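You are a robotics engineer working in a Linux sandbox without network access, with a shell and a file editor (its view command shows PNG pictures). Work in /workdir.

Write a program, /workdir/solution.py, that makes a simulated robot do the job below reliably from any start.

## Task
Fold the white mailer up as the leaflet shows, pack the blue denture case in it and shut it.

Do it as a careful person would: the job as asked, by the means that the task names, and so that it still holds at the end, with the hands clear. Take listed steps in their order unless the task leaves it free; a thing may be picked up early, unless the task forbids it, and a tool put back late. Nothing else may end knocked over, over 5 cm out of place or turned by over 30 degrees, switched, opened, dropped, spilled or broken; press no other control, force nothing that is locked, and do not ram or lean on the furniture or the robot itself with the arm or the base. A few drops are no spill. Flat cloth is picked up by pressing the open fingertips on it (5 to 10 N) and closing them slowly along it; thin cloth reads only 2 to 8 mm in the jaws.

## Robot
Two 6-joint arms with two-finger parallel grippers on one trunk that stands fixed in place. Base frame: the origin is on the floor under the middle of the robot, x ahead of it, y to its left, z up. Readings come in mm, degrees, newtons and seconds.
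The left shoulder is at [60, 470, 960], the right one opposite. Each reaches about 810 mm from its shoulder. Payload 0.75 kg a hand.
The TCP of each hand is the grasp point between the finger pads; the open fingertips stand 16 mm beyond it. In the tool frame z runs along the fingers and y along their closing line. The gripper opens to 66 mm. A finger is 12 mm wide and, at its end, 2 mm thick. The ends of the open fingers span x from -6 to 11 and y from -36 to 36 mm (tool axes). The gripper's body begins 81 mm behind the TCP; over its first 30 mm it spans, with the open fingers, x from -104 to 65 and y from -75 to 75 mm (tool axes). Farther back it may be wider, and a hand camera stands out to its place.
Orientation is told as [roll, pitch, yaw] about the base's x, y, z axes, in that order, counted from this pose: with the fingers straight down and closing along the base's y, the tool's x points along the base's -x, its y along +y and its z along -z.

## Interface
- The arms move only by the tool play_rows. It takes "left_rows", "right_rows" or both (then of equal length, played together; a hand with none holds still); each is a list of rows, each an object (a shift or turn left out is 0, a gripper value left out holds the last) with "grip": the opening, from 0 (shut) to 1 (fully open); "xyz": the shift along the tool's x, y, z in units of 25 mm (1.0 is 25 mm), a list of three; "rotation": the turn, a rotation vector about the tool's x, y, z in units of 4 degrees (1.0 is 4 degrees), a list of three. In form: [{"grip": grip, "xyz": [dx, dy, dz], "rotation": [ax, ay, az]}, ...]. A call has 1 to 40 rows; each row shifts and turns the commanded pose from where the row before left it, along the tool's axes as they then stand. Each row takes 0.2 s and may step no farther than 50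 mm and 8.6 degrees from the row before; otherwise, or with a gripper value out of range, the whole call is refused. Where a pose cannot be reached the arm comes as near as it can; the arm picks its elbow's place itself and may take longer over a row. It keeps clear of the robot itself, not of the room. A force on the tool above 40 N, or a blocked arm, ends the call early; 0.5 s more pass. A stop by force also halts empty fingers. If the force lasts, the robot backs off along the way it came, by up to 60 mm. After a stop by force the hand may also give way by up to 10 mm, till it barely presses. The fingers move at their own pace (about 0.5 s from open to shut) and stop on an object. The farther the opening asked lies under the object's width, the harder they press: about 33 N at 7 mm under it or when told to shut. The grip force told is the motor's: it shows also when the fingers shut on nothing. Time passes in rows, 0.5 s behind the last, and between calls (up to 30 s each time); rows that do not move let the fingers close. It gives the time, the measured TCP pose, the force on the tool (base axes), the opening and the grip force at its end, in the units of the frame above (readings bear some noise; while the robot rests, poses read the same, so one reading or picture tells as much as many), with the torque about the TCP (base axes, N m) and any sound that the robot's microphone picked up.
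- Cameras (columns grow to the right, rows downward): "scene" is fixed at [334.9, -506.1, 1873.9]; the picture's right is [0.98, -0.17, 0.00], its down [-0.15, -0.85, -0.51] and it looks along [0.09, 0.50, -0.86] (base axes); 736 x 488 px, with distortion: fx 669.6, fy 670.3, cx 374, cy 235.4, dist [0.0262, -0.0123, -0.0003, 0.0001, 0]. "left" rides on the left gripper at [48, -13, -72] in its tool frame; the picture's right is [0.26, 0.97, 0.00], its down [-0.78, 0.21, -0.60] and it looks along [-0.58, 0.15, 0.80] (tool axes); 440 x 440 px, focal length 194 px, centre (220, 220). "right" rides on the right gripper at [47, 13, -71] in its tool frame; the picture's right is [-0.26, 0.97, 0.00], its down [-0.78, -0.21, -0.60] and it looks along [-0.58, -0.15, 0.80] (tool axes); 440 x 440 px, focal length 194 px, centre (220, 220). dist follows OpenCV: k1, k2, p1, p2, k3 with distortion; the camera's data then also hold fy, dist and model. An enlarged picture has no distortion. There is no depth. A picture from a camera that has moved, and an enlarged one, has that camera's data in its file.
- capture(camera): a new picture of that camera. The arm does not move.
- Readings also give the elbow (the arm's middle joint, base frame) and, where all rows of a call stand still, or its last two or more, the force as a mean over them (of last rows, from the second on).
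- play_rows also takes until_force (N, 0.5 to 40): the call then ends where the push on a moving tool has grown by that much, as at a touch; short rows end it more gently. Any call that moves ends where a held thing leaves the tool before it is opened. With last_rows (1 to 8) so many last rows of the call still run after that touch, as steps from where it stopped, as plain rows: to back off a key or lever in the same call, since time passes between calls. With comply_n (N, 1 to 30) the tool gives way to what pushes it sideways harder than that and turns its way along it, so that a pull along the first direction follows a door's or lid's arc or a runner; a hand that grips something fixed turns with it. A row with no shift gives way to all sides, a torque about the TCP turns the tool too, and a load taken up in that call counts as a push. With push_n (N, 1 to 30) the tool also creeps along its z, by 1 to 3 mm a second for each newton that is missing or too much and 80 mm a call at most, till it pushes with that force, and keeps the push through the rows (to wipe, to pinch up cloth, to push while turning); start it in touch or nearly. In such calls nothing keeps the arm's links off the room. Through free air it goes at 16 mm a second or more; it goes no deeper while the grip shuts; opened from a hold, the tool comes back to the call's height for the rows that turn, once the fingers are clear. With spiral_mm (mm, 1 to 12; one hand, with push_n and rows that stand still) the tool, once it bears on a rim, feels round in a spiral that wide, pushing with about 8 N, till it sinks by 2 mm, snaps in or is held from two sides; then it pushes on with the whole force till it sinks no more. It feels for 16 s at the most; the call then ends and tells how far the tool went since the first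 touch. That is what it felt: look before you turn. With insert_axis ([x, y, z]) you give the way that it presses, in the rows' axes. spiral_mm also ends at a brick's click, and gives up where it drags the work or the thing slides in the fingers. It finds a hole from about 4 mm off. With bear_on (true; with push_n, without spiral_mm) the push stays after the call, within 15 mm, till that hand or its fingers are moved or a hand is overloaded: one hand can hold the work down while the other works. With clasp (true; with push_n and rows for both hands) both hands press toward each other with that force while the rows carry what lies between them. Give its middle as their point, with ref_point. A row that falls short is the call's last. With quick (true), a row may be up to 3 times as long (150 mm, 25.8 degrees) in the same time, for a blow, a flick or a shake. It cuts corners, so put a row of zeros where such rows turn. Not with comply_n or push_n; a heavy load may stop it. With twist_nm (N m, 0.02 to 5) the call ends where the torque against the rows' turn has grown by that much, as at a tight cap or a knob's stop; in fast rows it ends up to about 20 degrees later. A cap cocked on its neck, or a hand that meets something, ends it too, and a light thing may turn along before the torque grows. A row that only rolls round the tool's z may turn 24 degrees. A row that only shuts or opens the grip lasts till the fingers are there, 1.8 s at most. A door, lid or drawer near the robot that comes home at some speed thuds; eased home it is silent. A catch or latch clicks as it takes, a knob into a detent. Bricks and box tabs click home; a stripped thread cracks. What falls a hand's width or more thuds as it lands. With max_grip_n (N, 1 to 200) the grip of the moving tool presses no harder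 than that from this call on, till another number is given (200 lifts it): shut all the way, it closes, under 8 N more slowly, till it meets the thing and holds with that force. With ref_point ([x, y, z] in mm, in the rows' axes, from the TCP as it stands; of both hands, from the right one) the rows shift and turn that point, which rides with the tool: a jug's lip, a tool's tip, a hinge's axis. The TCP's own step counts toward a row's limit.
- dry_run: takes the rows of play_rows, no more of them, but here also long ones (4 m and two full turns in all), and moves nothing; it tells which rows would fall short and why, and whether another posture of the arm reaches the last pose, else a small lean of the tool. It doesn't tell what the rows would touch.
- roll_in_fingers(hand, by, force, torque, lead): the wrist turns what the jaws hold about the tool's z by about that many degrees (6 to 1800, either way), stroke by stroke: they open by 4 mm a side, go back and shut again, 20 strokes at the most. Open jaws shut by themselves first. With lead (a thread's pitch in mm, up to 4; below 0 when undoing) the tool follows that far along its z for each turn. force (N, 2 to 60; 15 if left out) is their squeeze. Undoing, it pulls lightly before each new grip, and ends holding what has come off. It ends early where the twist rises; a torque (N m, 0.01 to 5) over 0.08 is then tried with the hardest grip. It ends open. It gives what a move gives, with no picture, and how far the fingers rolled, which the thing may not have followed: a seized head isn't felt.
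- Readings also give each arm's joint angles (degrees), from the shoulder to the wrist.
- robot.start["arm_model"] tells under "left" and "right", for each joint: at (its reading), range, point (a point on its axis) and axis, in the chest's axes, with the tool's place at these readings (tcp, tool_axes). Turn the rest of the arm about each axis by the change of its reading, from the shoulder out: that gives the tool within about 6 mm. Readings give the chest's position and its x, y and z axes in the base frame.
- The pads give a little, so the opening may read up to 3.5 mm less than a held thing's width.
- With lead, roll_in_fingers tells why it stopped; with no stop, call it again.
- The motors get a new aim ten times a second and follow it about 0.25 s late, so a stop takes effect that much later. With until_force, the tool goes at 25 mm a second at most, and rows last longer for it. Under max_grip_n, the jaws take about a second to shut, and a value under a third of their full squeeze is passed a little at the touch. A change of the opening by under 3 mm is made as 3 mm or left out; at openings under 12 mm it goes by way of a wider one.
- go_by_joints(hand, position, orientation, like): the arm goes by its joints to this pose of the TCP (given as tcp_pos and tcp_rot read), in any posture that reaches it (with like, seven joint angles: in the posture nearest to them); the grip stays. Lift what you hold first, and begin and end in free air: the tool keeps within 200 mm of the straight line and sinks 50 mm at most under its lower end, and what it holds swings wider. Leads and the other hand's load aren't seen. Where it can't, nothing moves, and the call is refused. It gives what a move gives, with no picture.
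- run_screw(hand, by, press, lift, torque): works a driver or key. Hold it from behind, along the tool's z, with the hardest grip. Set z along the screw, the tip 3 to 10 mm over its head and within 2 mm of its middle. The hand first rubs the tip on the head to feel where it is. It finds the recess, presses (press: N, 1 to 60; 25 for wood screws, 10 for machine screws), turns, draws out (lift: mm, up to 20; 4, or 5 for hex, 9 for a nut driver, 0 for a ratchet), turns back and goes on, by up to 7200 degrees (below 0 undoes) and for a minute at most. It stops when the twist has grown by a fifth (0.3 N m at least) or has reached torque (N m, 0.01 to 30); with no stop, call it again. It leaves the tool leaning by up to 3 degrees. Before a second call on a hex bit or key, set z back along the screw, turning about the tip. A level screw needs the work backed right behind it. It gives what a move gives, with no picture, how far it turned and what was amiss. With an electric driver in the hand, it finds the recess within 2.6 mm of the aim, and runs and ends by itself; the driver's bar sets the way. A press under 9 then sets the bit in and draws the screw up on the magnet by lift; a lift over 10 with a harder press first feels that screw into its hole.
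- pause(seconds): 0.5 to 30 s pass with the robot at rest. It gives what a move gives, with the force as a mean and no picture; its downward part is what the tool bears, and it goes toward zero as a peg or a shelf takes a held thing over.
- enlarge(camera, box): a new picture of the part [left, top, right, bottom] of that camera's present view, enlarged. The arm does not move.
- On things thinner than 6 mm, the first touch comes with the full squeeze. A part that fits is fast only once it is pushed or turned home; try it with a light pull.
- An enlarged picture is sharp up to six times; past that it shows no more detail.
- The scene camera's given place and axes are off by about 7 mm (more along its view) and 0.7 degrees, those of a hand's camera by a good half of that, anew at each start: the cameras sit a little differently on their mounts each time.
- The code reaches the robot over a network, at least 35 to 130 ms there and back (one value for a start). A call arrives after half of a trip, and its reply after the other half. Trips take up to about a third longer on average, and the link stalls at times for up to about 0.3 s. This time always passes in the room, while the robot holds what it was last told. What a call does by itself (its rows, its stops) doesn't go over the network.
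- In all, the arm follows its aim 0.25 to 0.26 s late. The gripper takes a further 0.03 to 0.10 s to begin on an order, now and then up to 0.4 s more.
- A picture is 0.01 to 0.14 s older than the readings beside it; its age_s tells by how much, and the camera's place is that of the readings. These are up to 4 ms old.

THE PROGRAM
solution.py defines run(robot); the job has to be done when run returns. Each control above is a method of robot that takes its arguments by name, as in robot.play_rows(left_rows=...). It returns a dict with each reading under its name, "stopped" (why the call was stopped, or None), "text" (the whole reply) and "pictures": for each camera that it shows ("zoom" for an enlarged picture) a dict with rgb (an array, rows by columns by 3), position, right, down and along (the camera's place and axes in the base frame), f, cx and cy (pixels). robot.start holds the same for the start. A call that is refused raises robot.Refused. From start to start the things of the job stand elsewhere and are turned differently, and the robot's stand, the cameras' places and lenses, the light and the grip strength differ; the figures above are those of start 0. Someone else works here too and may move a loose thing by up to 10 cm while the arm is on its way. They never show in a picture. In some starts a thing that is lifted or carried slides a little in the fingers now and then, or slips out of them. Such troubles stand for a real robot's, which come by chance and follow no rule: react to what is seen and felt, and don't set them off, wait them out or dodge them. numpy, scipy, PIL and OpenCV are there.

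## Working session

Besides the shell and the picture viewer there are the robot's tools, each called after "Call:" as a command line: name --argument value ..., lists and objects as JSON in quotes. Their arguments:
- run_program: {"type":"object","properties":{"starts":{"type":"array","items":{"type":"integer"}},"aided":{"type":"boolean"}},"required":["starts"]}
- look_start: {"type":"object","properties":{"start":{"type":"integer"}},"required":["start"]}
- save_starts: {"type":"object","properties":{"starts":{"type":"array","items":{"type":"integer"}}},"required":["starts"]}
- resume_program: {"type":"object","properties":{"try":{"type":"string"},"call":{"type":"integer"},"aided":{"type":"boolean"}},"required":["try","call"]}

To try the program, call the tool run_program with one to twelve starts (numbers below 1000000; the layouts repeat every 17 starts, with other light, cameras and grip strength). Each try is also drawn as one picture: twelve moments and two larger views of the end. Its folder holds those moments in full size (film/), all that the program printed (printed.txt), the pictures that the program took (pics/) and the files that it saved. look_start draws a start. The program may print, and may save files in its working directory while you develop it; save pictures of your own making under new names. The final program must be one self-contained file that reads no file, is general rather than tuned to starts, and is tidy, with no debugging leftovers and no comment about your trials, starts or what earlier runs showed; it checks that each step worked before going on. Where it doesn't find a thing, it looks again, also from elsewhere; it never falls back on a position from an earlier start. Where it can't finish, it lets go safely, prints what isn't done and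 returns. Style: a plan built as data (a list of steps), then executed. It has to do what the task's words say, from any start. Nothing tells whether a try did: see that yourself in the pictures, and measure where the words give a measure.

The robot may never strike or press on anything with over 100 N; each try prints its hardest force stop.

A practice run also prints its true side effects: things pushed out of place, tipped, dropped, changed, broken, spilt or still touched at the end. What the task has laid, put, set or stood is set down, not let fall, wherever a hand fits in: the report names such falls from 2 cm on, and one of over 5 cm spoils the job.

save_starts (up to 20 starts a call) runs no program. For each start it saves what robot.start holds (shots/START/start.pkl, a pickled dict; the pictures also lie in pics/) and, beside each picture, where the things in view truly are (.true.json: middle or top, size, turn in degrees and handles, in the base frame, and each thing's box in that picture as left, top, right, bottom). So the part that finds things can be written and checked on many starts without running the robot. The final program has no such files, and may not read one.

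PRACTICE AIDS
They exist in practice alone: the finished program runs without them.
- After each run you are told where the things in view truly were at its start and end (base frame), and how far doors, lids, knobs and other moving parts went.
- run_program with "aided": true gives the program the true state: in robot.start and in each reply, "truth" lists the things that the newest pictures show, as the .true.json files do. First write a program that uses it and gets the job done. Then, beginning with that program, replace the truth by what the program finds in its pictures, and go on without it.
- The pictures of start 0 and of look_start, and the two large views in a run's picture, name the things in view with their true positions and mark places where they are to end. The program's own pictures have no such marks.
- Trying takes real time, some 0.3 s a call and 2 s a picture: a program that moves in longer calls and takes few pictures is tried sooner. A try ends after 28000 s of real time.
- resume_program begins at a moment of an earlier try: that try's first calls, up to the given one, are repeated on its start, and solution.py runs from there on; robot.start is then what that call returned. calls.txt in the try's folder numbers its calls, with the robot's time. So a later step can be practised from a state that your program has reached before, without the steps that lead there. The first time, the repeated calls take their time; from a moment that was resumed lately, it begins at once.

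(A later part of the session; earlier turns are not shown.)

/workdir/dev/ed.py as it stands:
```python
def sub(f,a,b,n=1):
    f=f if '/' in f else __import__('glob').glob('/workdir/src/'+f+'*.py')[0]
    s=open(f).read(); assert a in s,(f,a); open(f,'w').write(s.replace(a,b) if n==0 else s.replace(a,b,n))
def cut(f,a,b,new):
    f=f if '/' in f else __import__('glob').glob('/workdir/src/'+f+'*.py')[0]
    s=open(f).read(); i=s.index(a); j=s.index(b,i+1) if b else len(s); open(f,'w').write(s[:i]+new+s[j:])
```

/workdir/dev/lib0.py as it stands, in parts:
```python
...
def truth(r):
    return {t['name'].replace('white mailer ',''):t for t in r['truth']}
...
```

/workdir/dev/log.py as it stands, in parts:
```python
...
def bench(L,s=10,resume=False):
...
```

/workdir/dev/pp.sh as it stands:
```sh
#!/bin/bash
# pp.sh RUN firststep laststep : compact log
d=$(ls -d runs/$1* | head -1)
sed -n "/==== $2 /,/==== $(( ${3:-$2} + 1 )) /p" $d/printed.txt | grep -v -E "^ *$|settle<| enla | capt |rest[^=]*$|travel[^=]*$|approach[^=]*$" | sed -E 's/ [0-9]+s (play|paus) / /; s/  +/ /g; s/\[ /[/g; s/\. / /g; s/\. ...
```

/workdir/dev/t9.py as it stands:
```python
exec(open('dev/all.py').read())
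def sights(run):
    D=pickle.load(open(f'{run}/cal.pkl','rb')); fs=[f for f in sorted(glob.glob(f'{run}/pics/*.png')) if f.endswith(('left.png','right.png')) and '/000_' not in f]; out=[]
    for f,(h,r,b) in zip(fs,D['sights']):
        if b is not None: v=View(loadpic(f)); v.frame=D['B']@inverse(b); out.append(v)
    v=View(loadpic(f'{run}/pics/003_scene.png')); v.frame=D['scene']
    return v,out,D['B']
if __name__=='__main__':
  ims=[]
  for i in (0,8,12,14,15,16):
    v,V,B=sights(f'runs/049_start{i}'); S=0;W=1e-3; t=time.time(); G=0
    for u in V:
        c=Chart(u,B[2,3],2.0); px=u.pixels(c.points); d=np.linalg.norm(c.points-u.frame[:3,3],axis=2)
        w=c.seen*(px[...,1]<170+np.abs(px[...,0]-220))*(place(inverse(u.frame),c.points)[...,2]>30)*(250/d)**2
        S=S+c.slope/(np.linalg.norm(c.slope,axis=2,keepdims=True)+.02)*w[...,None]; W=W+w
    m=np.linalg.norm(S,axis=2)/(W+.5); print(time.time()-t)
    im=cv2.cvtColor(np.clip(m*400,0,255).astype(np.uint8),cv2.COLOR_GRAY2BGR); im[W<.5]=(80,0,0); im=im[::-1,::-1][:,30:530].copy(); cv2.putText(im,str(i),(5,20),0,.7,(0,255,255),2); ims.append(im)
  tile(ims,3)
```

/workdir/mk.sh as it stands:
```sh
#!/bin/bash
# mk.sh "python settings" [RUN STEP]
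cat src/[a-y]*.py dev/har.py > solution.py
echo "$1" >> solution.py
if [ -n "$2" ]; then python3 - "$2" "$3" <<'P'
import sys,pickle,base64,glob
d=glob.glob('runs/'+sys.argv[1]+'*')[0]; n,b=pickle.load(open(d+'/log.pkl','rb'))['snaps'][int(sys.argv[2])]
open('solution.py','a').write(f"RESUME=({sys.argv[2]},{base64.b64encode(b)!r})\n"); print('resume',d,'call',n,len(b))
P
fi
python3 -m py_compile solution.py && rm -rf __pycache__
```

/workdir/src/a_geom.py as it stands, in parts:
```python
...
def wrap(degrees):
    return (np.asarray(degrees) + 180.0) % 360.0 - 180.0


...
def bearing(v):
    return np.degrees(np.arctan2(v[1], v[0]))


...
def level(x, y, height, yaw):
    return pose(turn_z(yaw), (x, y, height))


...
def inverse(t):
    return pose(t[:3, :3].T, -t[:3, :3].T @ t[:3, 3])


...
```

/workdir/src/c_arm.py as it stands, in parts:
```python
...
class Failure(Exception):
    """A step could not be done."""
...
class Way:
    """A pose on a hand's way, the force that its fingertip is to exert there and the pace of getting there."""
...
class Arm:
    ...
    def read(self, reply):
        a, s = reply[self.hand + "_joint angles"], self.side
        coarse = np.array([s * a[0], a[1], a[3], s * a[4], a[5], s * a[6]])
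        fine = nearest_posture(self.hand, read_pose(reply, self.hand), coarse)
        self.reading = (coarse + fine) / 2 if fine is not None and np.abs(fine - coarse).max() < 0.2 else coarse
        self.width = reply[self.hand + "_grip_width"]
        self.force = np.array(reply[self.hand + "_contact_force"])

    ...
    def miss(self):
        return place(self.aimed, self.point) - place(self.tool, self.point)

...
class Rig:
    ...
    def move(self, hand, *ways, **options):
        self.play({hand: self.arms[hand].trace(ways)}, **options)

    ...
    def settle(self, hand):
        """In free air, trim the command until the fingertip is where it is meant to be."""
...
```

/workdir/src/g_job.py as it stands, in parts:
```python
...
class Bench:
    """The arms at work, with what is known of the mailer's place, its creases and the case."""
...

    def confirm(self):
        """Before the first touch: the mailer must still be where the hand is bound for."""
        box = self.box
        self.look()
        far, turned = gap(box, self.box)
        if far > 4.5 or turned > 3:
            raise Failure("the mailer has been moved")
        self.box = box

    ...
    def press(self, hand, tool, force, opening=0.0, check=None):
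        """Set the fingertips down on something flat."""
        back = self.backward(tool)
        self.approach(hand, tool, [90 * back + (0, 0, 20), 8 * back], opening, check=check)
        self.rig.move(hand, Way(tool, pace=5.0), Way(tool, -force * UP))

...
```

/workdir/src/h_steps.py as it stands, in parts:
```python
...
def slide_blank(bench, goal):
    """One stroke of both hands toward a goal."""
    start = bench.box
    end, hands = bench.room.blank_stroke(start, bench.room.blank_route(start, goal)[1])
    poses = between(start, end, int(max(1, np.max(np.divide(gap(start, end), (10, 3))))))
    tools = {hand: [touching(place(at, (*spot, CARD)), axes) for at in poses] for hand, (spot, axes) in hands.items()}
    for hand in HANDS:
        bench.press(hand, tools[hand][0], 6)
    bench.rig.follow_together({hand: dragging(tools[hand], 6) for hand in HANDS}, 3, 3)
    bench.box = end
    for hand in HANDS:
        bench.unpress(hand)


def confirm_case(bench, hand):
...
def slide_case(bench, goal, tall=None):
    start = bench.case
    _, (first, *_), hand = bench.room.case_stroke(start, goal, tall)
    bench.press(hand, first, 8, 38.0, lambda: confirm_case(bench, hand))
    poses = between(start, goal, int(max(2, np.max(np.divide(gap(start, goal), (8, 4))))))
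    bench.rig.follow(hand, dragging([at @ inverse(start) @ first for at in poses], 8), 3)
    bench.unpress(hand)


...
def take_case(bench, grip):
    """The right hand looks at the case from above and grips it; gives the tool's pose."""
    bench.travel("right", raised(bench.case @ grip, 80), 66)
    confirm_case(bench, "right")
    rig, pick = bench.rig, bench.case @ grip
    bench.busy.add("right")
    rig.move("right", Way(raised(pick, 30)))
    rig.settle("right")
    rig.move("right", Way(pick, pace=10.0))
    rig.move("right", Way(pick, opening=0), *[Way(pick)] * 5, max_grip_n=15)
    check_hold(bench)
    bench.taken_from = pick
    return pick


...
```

```bash
cd /workdir && sed -n '/==== 15 /,/==== 16 /p' runs/062_start24/printed.txt | sed -E 's/  +/ /g' | cut -c1-150 | head -50
```

```text
==== 15 pack the case at call 484
[485] 917s capt overview<locate_case 
[486] 917s enla locate_case<is_packed 
 -- act 15 pack the case
[487] 924s play travel<approach 
[488] 924s capt hand_view<confirm_case 
[489] 925s play approach<press r:e[ 2.5 -0. -0.7] F[ 2. -7. 1.] w38 C=(615,-56,754,-105,0)
[490] 926s play settle<approach r:e[-1.1 2. 1.2] F[ 1. -4. 2.] w38 C=(607,-48,754,-105,0)
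[491] 927s play settle<approach r:e[-0.7 -2. -1.5] F[-1. 7. -3.] w38 
[492] 928s play settle<approach r:e[ 0.6 -1.3 -1.3] F[ 2. -7. 2.] w38 
[493] 929s play press<slide_case r:e[ 4.4 -8.6 -18.5] F[-0. -1. 2.] w38 C=(606,-47,754,-105,0)
[494] 930s play follow<slide_case r:e[ 10.7 -10.1 -25.9] F[-2. 7. -3.] w38 
[495] 932s play follow<slide_case r:e[ 4. -4.1 -11.3] F[-1. 6. -3.] w38 
[496] 932s play follow<slide_case r:e[ 3.5 -4.8 -9. ] F[-1. 6. -3.] w38 
[497] 935s play withdraw<unpress r:e[ 0.6 -0.8 1.5] F[-0. 5. -3.] w38 
[498] 938s play rest<withdraw 
[499] 938s enla near<track 
 track err [ 0.1 -1. ] 0.3 {} q0.45 0.5
[500] 938s capt overview<locate_case 
[501] 938s enla locate_case<is_packed 
 -- act 15 pack the case
[502] 944s play travel<approach 
[503] 944s capt hand_view<confirm_case 
[504] 946s play approach<press r:e[ 3.5 -1.4 -1.2] F[ 2. -6. 3.] w38 
[505] 947s play settle<approach r:e[-0.4 0. -1.5] F[ 2. -6. 2.] w38 
[506] 948s play settle<approach r:e[-1.9 0.3 1.1] F[-0. -0. -3.] w38 
[507] 949s play settle<approach r:e[1. 0.9 0.5] F[-1. 6. -2.] w38 
[508] 950s play press<slide_case r:e[-1.3 -1. -1.7] F[ 2. -5. 10.] w38 C=(606,-46,754,-105,0)
[509] 951s play follow<slide_case r:e[11.1 2. -1.1] F[-2. 5. 6.] w38 C=(604,-81,754,-101,0)
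[510] 952s play follow<slide_case r:e[ 7.5 1.3 -1.2] F[-3. 5. 5.] w38 C=(595,-102,754,-100,0)
[511] 953s play follow<slide_case r:e[ 9.3 0.5 -2.1] F[-1. 1. 4.] w38 C=(595,-104,754,-100,0)
[512] 955s play withdraw<unpress r:e[-1.6 1.2 0.5] F[ 0. 5. -2.] w38 
[513] 959s play rest<withdraw 
[514] 959s enla near<track 
 track err [ 0.1 -1. ] 0.3 {} q0.45 0.5
[515] 959s capt overview<locate_case 
[516] 959s enla locate_case<is_packed 
 -- act 15 pack the case
[517] 966s play travel<take_case 
[518] 966s capt hand_view<confirm_case 
[519] 967s play take_case<pack_case r:e[ 0.1 3.2 -0.4] F[-1. 1. 2.] w66 
[520] 968s play settle<take_case r:e[ 0.3 0.9 -2.1] F[-4. 8. -2.] w66 
[521] 969s play settle<take_case r:e[ 0.5 -0.5 1.4] F[-5. 9. -2.] w66 
[522] 970s play take_case<pack_case r:e[-0. -1.8 1.7] F[ 3. -5. 2.] w66 
[523] 972s play take_case<pack_case r:e[ 0.1 -0.8 1.6] F[ 3. -5. 1.] w55 C=(595,-105,754,-100,0)
[524] 976s play pack_case r:e[-3.7 -1.2 1. ] F[-3. 4. -2.] w55 C=(436,-100,821,-77,0)
[525] 976s enla near<track 
 track err [ 0. -1.] 0.4 {} q0.44 0.5
[526] 977s play settle<pack_case r:e[ 0.9 -1.8 0.4] F[-3. 4. -2.] w55 C=(437,-105,821,-77,0)
[527] 978s play settle<pack_case r:e[ 3.2 -1.8 -1.2] F[ 2. -4. 0.] w55 C=(437,-107,819,-77,1)
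```

Call:
resume_program --try "runs/062_start23" --call 539 --aided true

```text
start 23: the program ran to its end; ended at 1180 s after 143 calls; force stops 0; side effects: none; picture: runs/063_start23/film.png
truly, at the start (base frame, mm): white mailer middle [379.0, 151.0, 741.0], turned -38.0 degrees; blue denture case middle [551.0, 9.0, 754.0], turned 140.0 degrees; white mailer inside top [381.0, 154.0, 743.0], turned -38.0 degrees; white mailer right front ear middle [409.0, 31.0, 741.0], turned to -0.0 degrees (shut 90.0, open 0.0); white mailer front wall middle [331.0, 89.0, 741.0], turned to 0.0 degrees (shut 90.0, open 0.0); white mailer right outer wall middle [462.0, 86.0, 741.0], turned to -0.0 degrees (shut 90.0, open 0.0); white mailer right wall top middle [485.0, 68.0, 741.0], turned to -0.0 degrees (shut 90.0, open 0.0); white mailer right inner wall middle [508.0, 50.0, 741.0], turned to -0.0 degrees (shut 90.0, open 0.0); white mailer left lid wing middle [406.0, 326.0, 741.0], turned to 0.0 degrees (shut 90.0, open 0.0); white mailer tuck flap middle [518.0, 330.0, 741.0], turned to -0.0 degrees (shut 90.0, open 0.0); white mailer lid middle [473.0, 273.0, 741.0], turned to -0.0 degrees (shut 90.0, open 0.0); white mailer left back ear middle [349.0, 271.0, 741.0], turned to 0.0 degrees (shut 90.0, open 0.0); white mailer left front ear middle [255.0, 150.0, 741.0], turned to -0.0 degrees (shut 90.0, open 0.0); white mailer back wall middle [427.0, 213.0, 741.0], turned to -0.0 degrees (shut 90.0, open 0.0); white mailer right back ear middle [502.0, 152.0, 741.0], turned to 0.0 degrees (shut 90.0, open 0.0); leaflet middle [707.0, 339.0, 873.0], turned -60.0 degrees
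truly, at the end (base frame, mm): white mailer middle [395.0, 63.0, 741.0], turned -79.0 degrees; blue denture case middle [397.0, 73.0, 757.0], turned 180.0 degrees; white mailer inside top [399.0, 64.0, 743.0], turned -79.0 degrees; white mailer left wall top middle [381.0, 137.0, 794.0], turned to 94.1 degrees (shut 90.0, open 0.0); white mailer left outer wall middle [380.0, 140.0, 768.0], turned to 89.5 degrees (shut 90.0, open 0.0); white mailer left front ear middle [352.0, 131.0, 767.0], turned to 89.4 degrees (shut 90.0, open 0.0); white mailer left lid wing middle [383.0, 128.0, 773.0], turned to 91.3 degrees (shut 90.0, open 0.0); white mailer left inner wall middle [382.0, 133.0, 768.0], turned to 85.1 degrees (shut 90.0, open 0.0); white mailer left back ear middle [409.0, 142.0, 766.0], turned to 89.4 degrees (shut 90.0, open 0.0); white mailer lid middle [395.0, 63.0, 792.0], turned to 91.5 degrees (shut 90.0, open 0.0); white mailer front wall middle [344.0, 53.0, 768.0], turned to 89.3 degrees (shut 90.0, open 0.0); white mailer tuck flap middle [347.0, 54.0, 767.0], turned to 88.0 degrees (shut 90.0, open 0.0); white mailer back wall middle [445.0, 72.0, 768.0], turned to 91.1 degrees (shut 90.0, open 0.0); white mailer right wall top middle [409.0, -11.0, 794.0], turned to 94.1 degrees (shut 90.0, open 0.0); white mailer right front ear middle [380.0, -16.0, 767.0], turned to 89.4 degrees (shut 90.0, open 0.0); leaflet middle [707.0, 339.0, 873.0], turned -60.0 degrees
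truly, parts that move: white mailer right front ear turns from 90 (shut) to 0 (open) degrees: -0 at the start, -9.4 to 156.1 on the way, 89.4 at the end; white mailer front wall turns from 90 (shut) to 0 (open) degrees: 0 at the start, 0 to 139.2 on the way, 89.3 at the end; white mailer right outer wall turns from 90 (shut) to 0 (open) degrees: -0 at the start, -0 to 90.6 on the way, 89.5 at the end; white mailer right wall top turns from 90 (shut) to 0 (open) degrees: -0 at the start, -0.2 to 97.5 on the way, 94.1 at the end; white mailer right inner wall turns from 90 (shut) to 0 (open) degrees: -0 at the start, -0 to 109.6 on the way, 85.1 at the end; white mailer left lid wing turns from 90 (shut) to 0 (open) degrees: 0 at the start, 0 to 153.9 on the way, 91.3 at the end; white mailer tuck flap turns from 90 (shut) to 0 (open) degrees: -0 at the start, -1.5 to 122.8 on the way, 88 at the end; white mailer lid turns from 90 (shut) to 0 (open) degrees: -0 at the start, -21.9 to 91.5 on the way, 91.5 at the end
                                                                                                                                                                                                                                                                                                                                                                                                                                                                                                                                                                                                                                                                                                                                                                                                                                                                                                                                                                                                                                                                                                                                                                                                                                                                                                                                                                                                                         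                                                                                                                                                                                                                                                                                                                                                                                                                                                                                                                                                                                                                                                                                                                                                                                                                                                                                                                                                                                                                                                                                                            
16@539 17@565(9,17) 18@614 19@646 | calls 682 t 1180 cpu 14 |
```

```bash
cd /workdir && dev/pp.sh 063_start23 17 17 r | grep -E "fold_wing" | cut -c1-130;  dev/pp.sh 063_start23 18 18 l | grep -E "fold_wing" | cut -c1-130; cat > /tmp/e.py <<'E'
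exec(open('dev/ed.py').read())
sub('g_','''    def confirm(self):
        """Before the first touch: the mailer must still be where the hand is bound for."""''','''    def confirm(self, within=4.5):
        """The mailer must still be where the hands take it to be."""''')
sub('g_','if far > 4.5 or turned > 3:','if far > within or turned > within / 1.5:')
sub('h_','''        bench.press(hand, tools[hand][0], 6)
''','''        bench.press(hand, tools[hand][0], 6)
    bench.confirm(14)
''')
sub('h_','''    bench.press(hand, first, 8, 38.0, lambda: confirm_case(bench, hand))
''','''    bench.press(hand, first, 8, 38.0, lambda: confirm_case(bench, hand))
    if bench.rig.arms[hand].miss()[2] > 8:
        raise Failure("the fingers have missed the case")
''')
sub('h_','''    rig.settle("right")
    rig.move("right", Way(pick, pace=10.0))
''','''    rig.settle("right")
    confirm_case(bench, "right")
    rig.move("right", Way(pick, pace=10.0))
''')
s=open('dev/har.py').read()
s=s.replace("ACTS=[]","""real_see=Bench.see_case
def dev_see(self,view):
    ok=real_see(self,view); L=self.rig.robot; c=L.truth.get('blue denture case')
    if ok and c and L.G is not None:
        D=inverse(L.G@level(*c['centre'][:2],740,c['yaw']))@self.case; print('    case err',D[:2,3],round(float(wrap(2*bearing(D[:,0]))/2)))
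    else: print('    case seen',ok)
    return ok
Bench.see_case=dev_see
ACTS=[]""",1)
open('dev/har.py','w').write(s)
E
python3 /tmp/e.py && ./mk.sh "USE_TRUTH=False" 062_start24 15
```

```text
[587] lean<fold_wing rt=94 ri=85 li=85 lt=94 M=(398,61,741,-80,0)
[588] lean<fold_wing C=(398,73,757,179,0)
[589] lean<fold_wing C=(397,73,757,179,0)
[596] follow<fold_wing l:e[0.6 -1.3 1.4] F[3 5 -3] lw=6 lid=-7 back=90
[597] follow<fold_wing l:e[-0.1 -1.9 0.3] F[1 6 -3] lw=16 lid=-3 back=91 C=(396,72,757,179,0)
[598] follow<fold_wing l:e[0.1 -0.9 -0.1] F[1 6 -0] lw=28 rbe=90 M=(397,61,741,-80,0)
[599] follow<fold_wing l:e[2 -3 1.5] F[0 6 0] lw=46 rbe=89
[600] follow<fold_wing l:e[-1.2 0.9 -2.4] F[-1 6 0] lw=50
[601] follow<fold_wing l:e[0 0.8 0.9] F[-1 3 -1] lw=71
[602] follow<fold_wing l:e[1.2 -2.8 -0.6] F[-3 -1 -2] lw=93 lid=-7
[603] follow<fold_wing l:e[-1.5 1 -0.3] F[-4 -3 2] lw=104 lid=-9
[604] follow<fold_wing l:e[-1.4 1.5 -0.2] F[-4 -3 1] lw=120 lid=-12 back=90
[605] follow<fold_wing l:e[-2.8 1.3 -0 ] F[-5 -4 2] lw=133 lid=-14 back=89
[606] follow<fold_wing l:e[0.7 -0.4 -0.5] F[-4 -3 2] lw=151
[607] follow<fold_wing l:e[0.4 0.6 -0.5] F[-3 -4 1] lw=152
[608] wait<fold_wing lw=154
[609] fold_wing l:e[2.2 -4.3 1.1] F[3 3 -2] lw=91 lid=-10
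[610] withdraw<fold_wing l:e[1.5 -3.6 -2 ] F[2 3 -2] 
[621] lean<fold_wing C=(397,72,757,180,0)
[622] lean<fold_wing 
[623] lean<fold_wing 
[628] follow<fold_wing r:e[-1.5 1.6 -0.1] F[-3 8 -2] lid=-8 rw=2
[629] follow<fold_wing r:e[-0.2 1.6 -0.5] F[-1 8 -4] lid=-4 back=91 rw=12
[630] follow<fold_wing r:e[-0.7 0.3 0.5] F[-2 8 -4] lid=-3 rw=27
[631] follow<fold_wing r:e[-4.3 -2.5 2.9] F[-1 8 1] rw=48 C=(396,72,757,180,0)
[632] follow<fold_wing r:e[1.4 2.2 0.8] F[0 8 -0] 
[633] follow<fold_wing r:e[0.2 2.4 2.3] F[0 7 0] rw=69
[634] follow<fold_wing r:e[-5 -2.1 1.5] F[-1 5 -3] lid=-8 rw=100
[635] follow<fold_wing r:e[2.6 1.1 -1 ] F[4 -4 1] lid=-9 rw=103
[636] follow<fold_wing r:e[0.9 0.4 -1 ] F[4 -6 2] lid=-12 back=90 rw=121
[637] follow<fold_wing r:e[-0.8 2 0.3] F[4 -7 2] lid=-14 back=89 rw=138
[638] follow<fold_wing r:e[1.8 1 -0.3] F[4 -6 2] lid=-15 rw=150
[639] follow<fold_wing r:e[0.6 1.2 -0.1] F[2 -5 2] rw=151
[640] wait<fold_wing rw=152
[641] fold_wing r:e[-2.5 2.7 -0.9] F[-2 5 -2] lid=-10 rw=91
[642] withdraw<fold_wing r:e[-2.8 3.7 2.3] F[-2 4 -2] 
resume runs/062_start24 call 484 279006
```

Call:
resume_program --try "runs/062_start24" --call 484 --aided true

```text
start 24: the program ran to its end; ended at 1223 s after 195 calls; force stops 0; side effects: none; picture: runs/064_start24/film.png
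truly, at the start (base frame, mm): white mailer middle [419.0, 47.0, 741.0], turned -56.0 degrees; blue denture case middle [651.0, -92.0, 754.0], turned -106.0 degrees; white mailer inside top [423.0, 49.0, 743.0], turned -56.0 degrees; white mailer left inner wall middle [327.0, 182.0, 741.0], turned to -0.0 degrees (shut 90.0, open 0.0); white mailer left wall top middle [343.0, 158.0, 741.0], turned to -0.0 degrees (shut 90.0, open 0.0); white mailer left outer wall middle [360.0, 133.0, 741.0], turned to -0.0 degrees (shut 90.0, open 0.0); white mailer left back ear middle [428.0, 170.0, 741.0], turned to 0.0 degrees (shut 90.0, open 0.0); white mailer left front ear middle [301.0, 84.0, 741.0], turned to -0.0 degrees (shut 90.0, open 0.0); white mailer left lid wing middle [499.0, 205.0, 741.0], turned to 0.0 degrees (shut 90.0, open 0.0); white mailer back wall middle [484.0, 91.0, 741.0], turned to -0.0 degrees (shut 90.0, open 0.0); white mailer lid middle [547.0, 133.0, 741.0], turned to -0.0 degrees (shut 90.0, open 0.0); white mailer front wall middle [355.0, 3.0, 741.0], turned to 0.0 degrees (shut 90.0, open 0.0); white mailer tuck flap middle [607.0, 174.0, 741.0], turned to -0.0 degrees (shut 90.0, open 0.0); white mailer right back ear middle [537.0, 9.0, 741.0], turned to 0.0 degrees (shut 90.0, open 0.0); white mailer right outer wall middle [478.0, -40.0, 741.0], turned to -0.0 degrees (shut 90.0, open 0.0); white mailer right lid wing middle [596.0, 63.0, 741.0], turned to 0.0 degrees (shut 90.0, open 0.0)
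truly, at the end (base frame, mm): white mailer middle [392.0, 56.0, 741.0], turned -80.0 degrees; blue denture case middle [395.0, 67.0, 757.0], turned 1.0 degrees; white mailer inside top [396.0, 57.0, 743.0], turned -80.0 degrees; white mailer left wall top middle [380.0, 130.0, 794.0], turned to 94.2 degrees (shut 90.0, open 0.0); white mailer left outer wall middle [379.0, 133.0, 768.0], turned to 89.5 degrees (shut 90.0, open 0.0); white mailer left lid wing middle [382.0, 122.0, 773.0], turned to 89.0 degrees (shut 90.0, open 0.0); white mailer left front ear middle [350.0, 125.0, 767.0], turned to 89.4 degrees (shut 90.0, open 0.0); white mailer left inner wall middle [380.0, 126.0, 768.0], turned to 85.0 degrees (shut 90.0, open 0.0); white mailer left back ear middle [408.0, 135.0, 766.0], turned to 89.4 degrees (shut 90.0, open 0.0); white mailer lid middle [393.0, 56.0, 792.0], turned to 91.4 degrees (shut 90.0, open 0.0); white mailer front wall middle [341.0, 47.0, 768.0], turned to 89.3 degrees (shut 90.0, open 0.0); white mailer tuck flap middle [344.0, 48.0, 767.0], turned to 88.1 degrees (shut 90.0, open 0.0); white mailer back wall middle [442.0, 65.0, 768.0], turned to 91.1 degrees (shut 90.0, open 0.0)
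truly, parts that move: white mailer left inner wall turns from 90 (shut) to 0 (open) degrees: -0 at the start, -0 to 111.1 on the way, 85 at the end; white mailer left wall top turns from 90 (shut) to 0 (open) degrees: -0 at the start, -0 to 95.1 on the way, 94.2 at the end; white mailer left outer wall turns from 90 (shut) to 0 (open) degrees: -0 at the start, -0 to 90.7 on the way, 89.5 at the end; white mailer left back ear turns from 90 (shut) to 0 (open) degrees: 0 at the start, -7.5 to 150.5 on the way, 89.4 at the end; white mailer left front ear turns from 90 (shut) to 0 (open) degrees: -0 at the start, -11.1 to 159.9 on the way, 89.4 at the end; white mailer left lid wing turns from 90 (shut) to 0 (open) degrees: 0 at the start, 0 to 150.1 on the way, 89 at the end; white mailer back wall turns from 90 (shut) to 0 (open) degrees: -0 at the start, -0 to 139.8 on the way, 91.1 at the end; white mailer lid turns from 90 (shut) to 0 (open) degrees: -0 at the start, -22.6 to 91.5 on the way, 91.4 at the end
                                                                                                                                                                                                                                                                                                                                                                                                                                                                                                                                                                                                                                                                                                                                                                                                                                                                                                                                                                                                                                                                                                                                                                                                                                                                                                                                                                                                                            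                                                                                                                                                                                                                                                                                                                                                                                                                                                                                                                                                                                                                                                                                                                                                                                                                                                                                                                                                                                                                                                                                        
15@484(15,15,15) 16@536 17@558(9,17) 18@609 19@644 | calls 679 t 1223 cpu 23 |
```

```bash
cd /workdir && grep -E "case (err|seen)|act |^[a-z].*: |rw=" runs/064_start24/printed.txt | sed -E 's/ l:e\[[^]]*\] F\[[^]]*\]( w[0-9]+)?//; s/  +/ /g' | cut -c1-130 | head -70
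```

```text
[485] 917s enla near<track li=84 lt=95 lo=90 lbe=89 lfe=89 lw=3 back=89 lid=-10 front=90 tuck=67 rbe=89 ro=90 rw=0 rfe=89 rt=95 ri
 case err [-1.2 0. ] 0
 -- act 15 pack the case
 case err [ 1. -1.8] 0
pack the case: the fingers have missed the case
 case err [-0.4 -0.5] 0
 -- act 15 pack the case
 case err [ 1.5 -1.4] 1
 case err [-1. 0.3] -1
 -- act 15 pack the case
 case err [0.5 0. ] 0
 case err [0.1 0.6] 0
 case err [-0.6 0. ] 1
 -- act 16 turn the case along the box
 case err [-0.5 0.3] 1
 -- act 9 set the mailer between the hands
 case err [-0.1 1.2] 0
 -- act 17 fold the left wing
 case err [-0.5 1.3] 1
 -- act 18 fold the right wing
[626] 1141s play follow<fold_wing r:e[-0.1 1.3 2.5] F[-2. 7. -1.] w0 lid=-9 rw=2
[627] 1142s play follow<fold_wing r:e[1.1 1.2 0.7] F[-1. 7. -3.] w0 back=91 lid=-4 rw=10
[628] 1143s play follow<fold_wing r:e[ 1.4 -0.8 -0.6] F[0. 8. 0.] w0 lid=-2 rw=25
[629] 1144s play follow<fold_wing r:e[-4.1 -3.7 0.5] F[ 0. 7. -2.] w0 lid=-3 rw=48
[630] 1145s play follow<fold_wing r:e[ 0.5 1.4 -1.4] F[-0. 7. -0.] w0 rw=49
[631] 1146s play follow<fold_wing r:e[-0.1 1.5 0.9] F[1. 7. 0.] w0 rw=70 M=(392,53,741,-80,0)
[632] 1147s play follow<fold_wing r:e[-3.2 -1.8 1.4] F[-1. 5. -2.] w0 lid=-8 rw=96
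[633] 1148s play follow<fold_wing r:e[ 1.3 -1. -1.7] F[ 4. -4. 1.] w0 lid=-9 rw=103
[634] 1149s play follow<fold_wing r:e[ 1. 1.2 -1.3] F[ 5. -6. 2.] w0 back=90 lid=-12 rw=120 C=(395,64,757,1,0)
[635] 1150s play follow<fold_wing r:e[1. 1.4 1.1] F[ 4. -5. 2.] w0 back=89 lid=-14 rw=134
[636] 1151s play follow<fold_wing r:e[ 2.5 0.9 -1.2] F[ 4. -6. 2.] w0 lid=-15 rw=148
[637] 1152s play follow<fold_wing r:e[-0.4 -0.6 -0.5] F[ 4. -6. 2.] w0 rw=149
[638] 1161s paus wait<fold_wing rw=151
[639] 1163s play fold_wing r:e[0.2 2.4 0.3] F[-3. 5. -2.] w0 lid=-10 rw=89
 -- act 19 shut the lid
[663] 1201s play follow<shut_lid r:e[-2.6 0.8 0.4] F[ 3. 2. 18.] w30 lid=46 tuck=125 rw=92
[664] 1202s play follow<shut_lid r:e[-2.6 0.6 -0. ] F[ 3. 3. 19.] w30 lid=63 tuck=120 rw=93
[665] 1204s play follow<shut_lid r:e[-2.6 0.6 -0. ] F[ 3. 1. 19.] w30 lid=71 tuck=115 rw=95
[666] 1204s play follow<shut_lid r:e[-2.6 0.6 -0. ] F[ 4. 2. 20.] w30 lid=76 tuck=111 rw=98
[669] 1208s play follow<shut_lid r:e[-2.6 0.7 0.4] F[ 2. 1. 19.] w30 lid=77 tuck=100 rw=96 M=(392,54,742,-79,0) C=(395,65,757,2,0)
[670] 1209s play follow<shut_lid r:e[-2.6 0.7 0.4] F[ 2. 3. 19.] w30 lid=85 front=89 tuck=94 rw=90 M=(392,54,741,-79,0) C=(394,65,
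[671] 1210s play follow<shut_lid r:e[-2.6 0.6 -0. ] F[ 1. 1. 19.] w30 lid=91 tuck=88 rw=89 M=(392,54,742,-79,0)
```

Call:
look_start --start 15

```text
time_s: 0.0
left_tcp_pos: [351.4, 35.7, 1016.3]
left_tcp_rot: [1.2, 0.8, -0.3]
left_contact_force: [0.1, -1.0, -0.3]
left_moment: [0.01, 0.02, -0.01]
left_grip_width: 65.9
left_grasp_force: 0.1
left_joint angles: [56.1, 38.5, 0.0, 40.3, 0.0, 102.6, 55.8]
left_elbow: [189.9, 276.1, 1158.1]
right_tcp_pos: [338.6, -244.6, 1072.9]
right_tcp_rot: [-0.7, 0.9, 0.2]
right_contact_force: [-0.4, 0.3, 0.3]
right_moment: [0.0, 0.01, -0.01]
right_grip_width: 65.9
right_grasp_force: 0.0
right_joint angles: [38.9, 0.6, 0.0, 86.9, 0.0, 93.7, 38.7]
right_elbow: [108.9, -430.9, 1259.0]
chest position: [0.1, -0.0, 959.9]
chest axes: [[1.0, 0.0, 0.0], [0.0, 1.0, 0.0], [0.0, 0.0, 1.0]]
pictures: runs/065_start15/pics/000_scene.png, runs/065_start15/pics/000_right.png, runs/065_start15/pics/000_left.png
```

View /workdir/runs/065_start15/pics/000_scene.png

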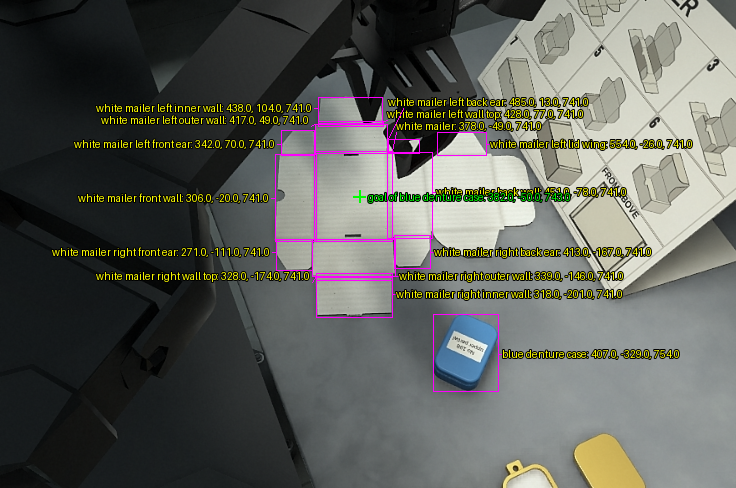

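```bash
cd /workdir && ls runs | grep -E "start(15|32|49)$"; cat dev/t41.py; cat dev/t44.py
```

```text
049_start15
065_start15
exec(open('/workdir/dev/snap.py').read())
ims=[]
for run in sys.argv[1:]:
    b,V,S=views_of(run); lines,weights=0.,.5
    for view in V+[S]:
        chart=Chart(view,b.box[2,3],2.); slope=chart.slope[...,0]+1j*chart.slope[...,1]
        w=chart.seen*(view.focal[0]/np.linalg.norm(chart.points-view.frame[:3,3],axis=2))**2
        lines,weights=lines+w*slope**2/(np.abs(slope)**2+.0009),weights+w
    im=cv2.cvtColor(np.clip(np.abs(lines/weights)*400,0,255).astype(np.uint8),cv2.COLOR_GRAY2BGR); im[weights<.8]=(80,0,0)
    for p in chart.indices(place(b.room.edge,[(x,0,0) for x in range(-900,900,20)])): cv2.circle(im,tuple(int(x) for x in p),1,(0,255,255),-1)
    ims+=[im[::-1,::-1][:,30:530].copy(),room_pic(b)]
tile(ims,2)
exec(open('/workdir/dev/t9.py').read().split("if __name__")[0]); exec(open('/workdir/dev/snap.py').read())
for run in ['061_start%d'%i for i in (0,1,2,4,5,6,7)]+['060_start%d'%i for i in (3,8,12,14)]:
    b,V,S=views_of(run); E=find_bench_edge(V+[S],b.box); print(run,round(bearing(E[:,0]),1),round(E[0,3]+E[1,3]))
for i in (15,16):
    v,V,B=sights(f'runs/049_start{i}'); E=find_bench_edge(V+[v],B); print(i,E[:2,3],bearing(E[:,0]))
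```

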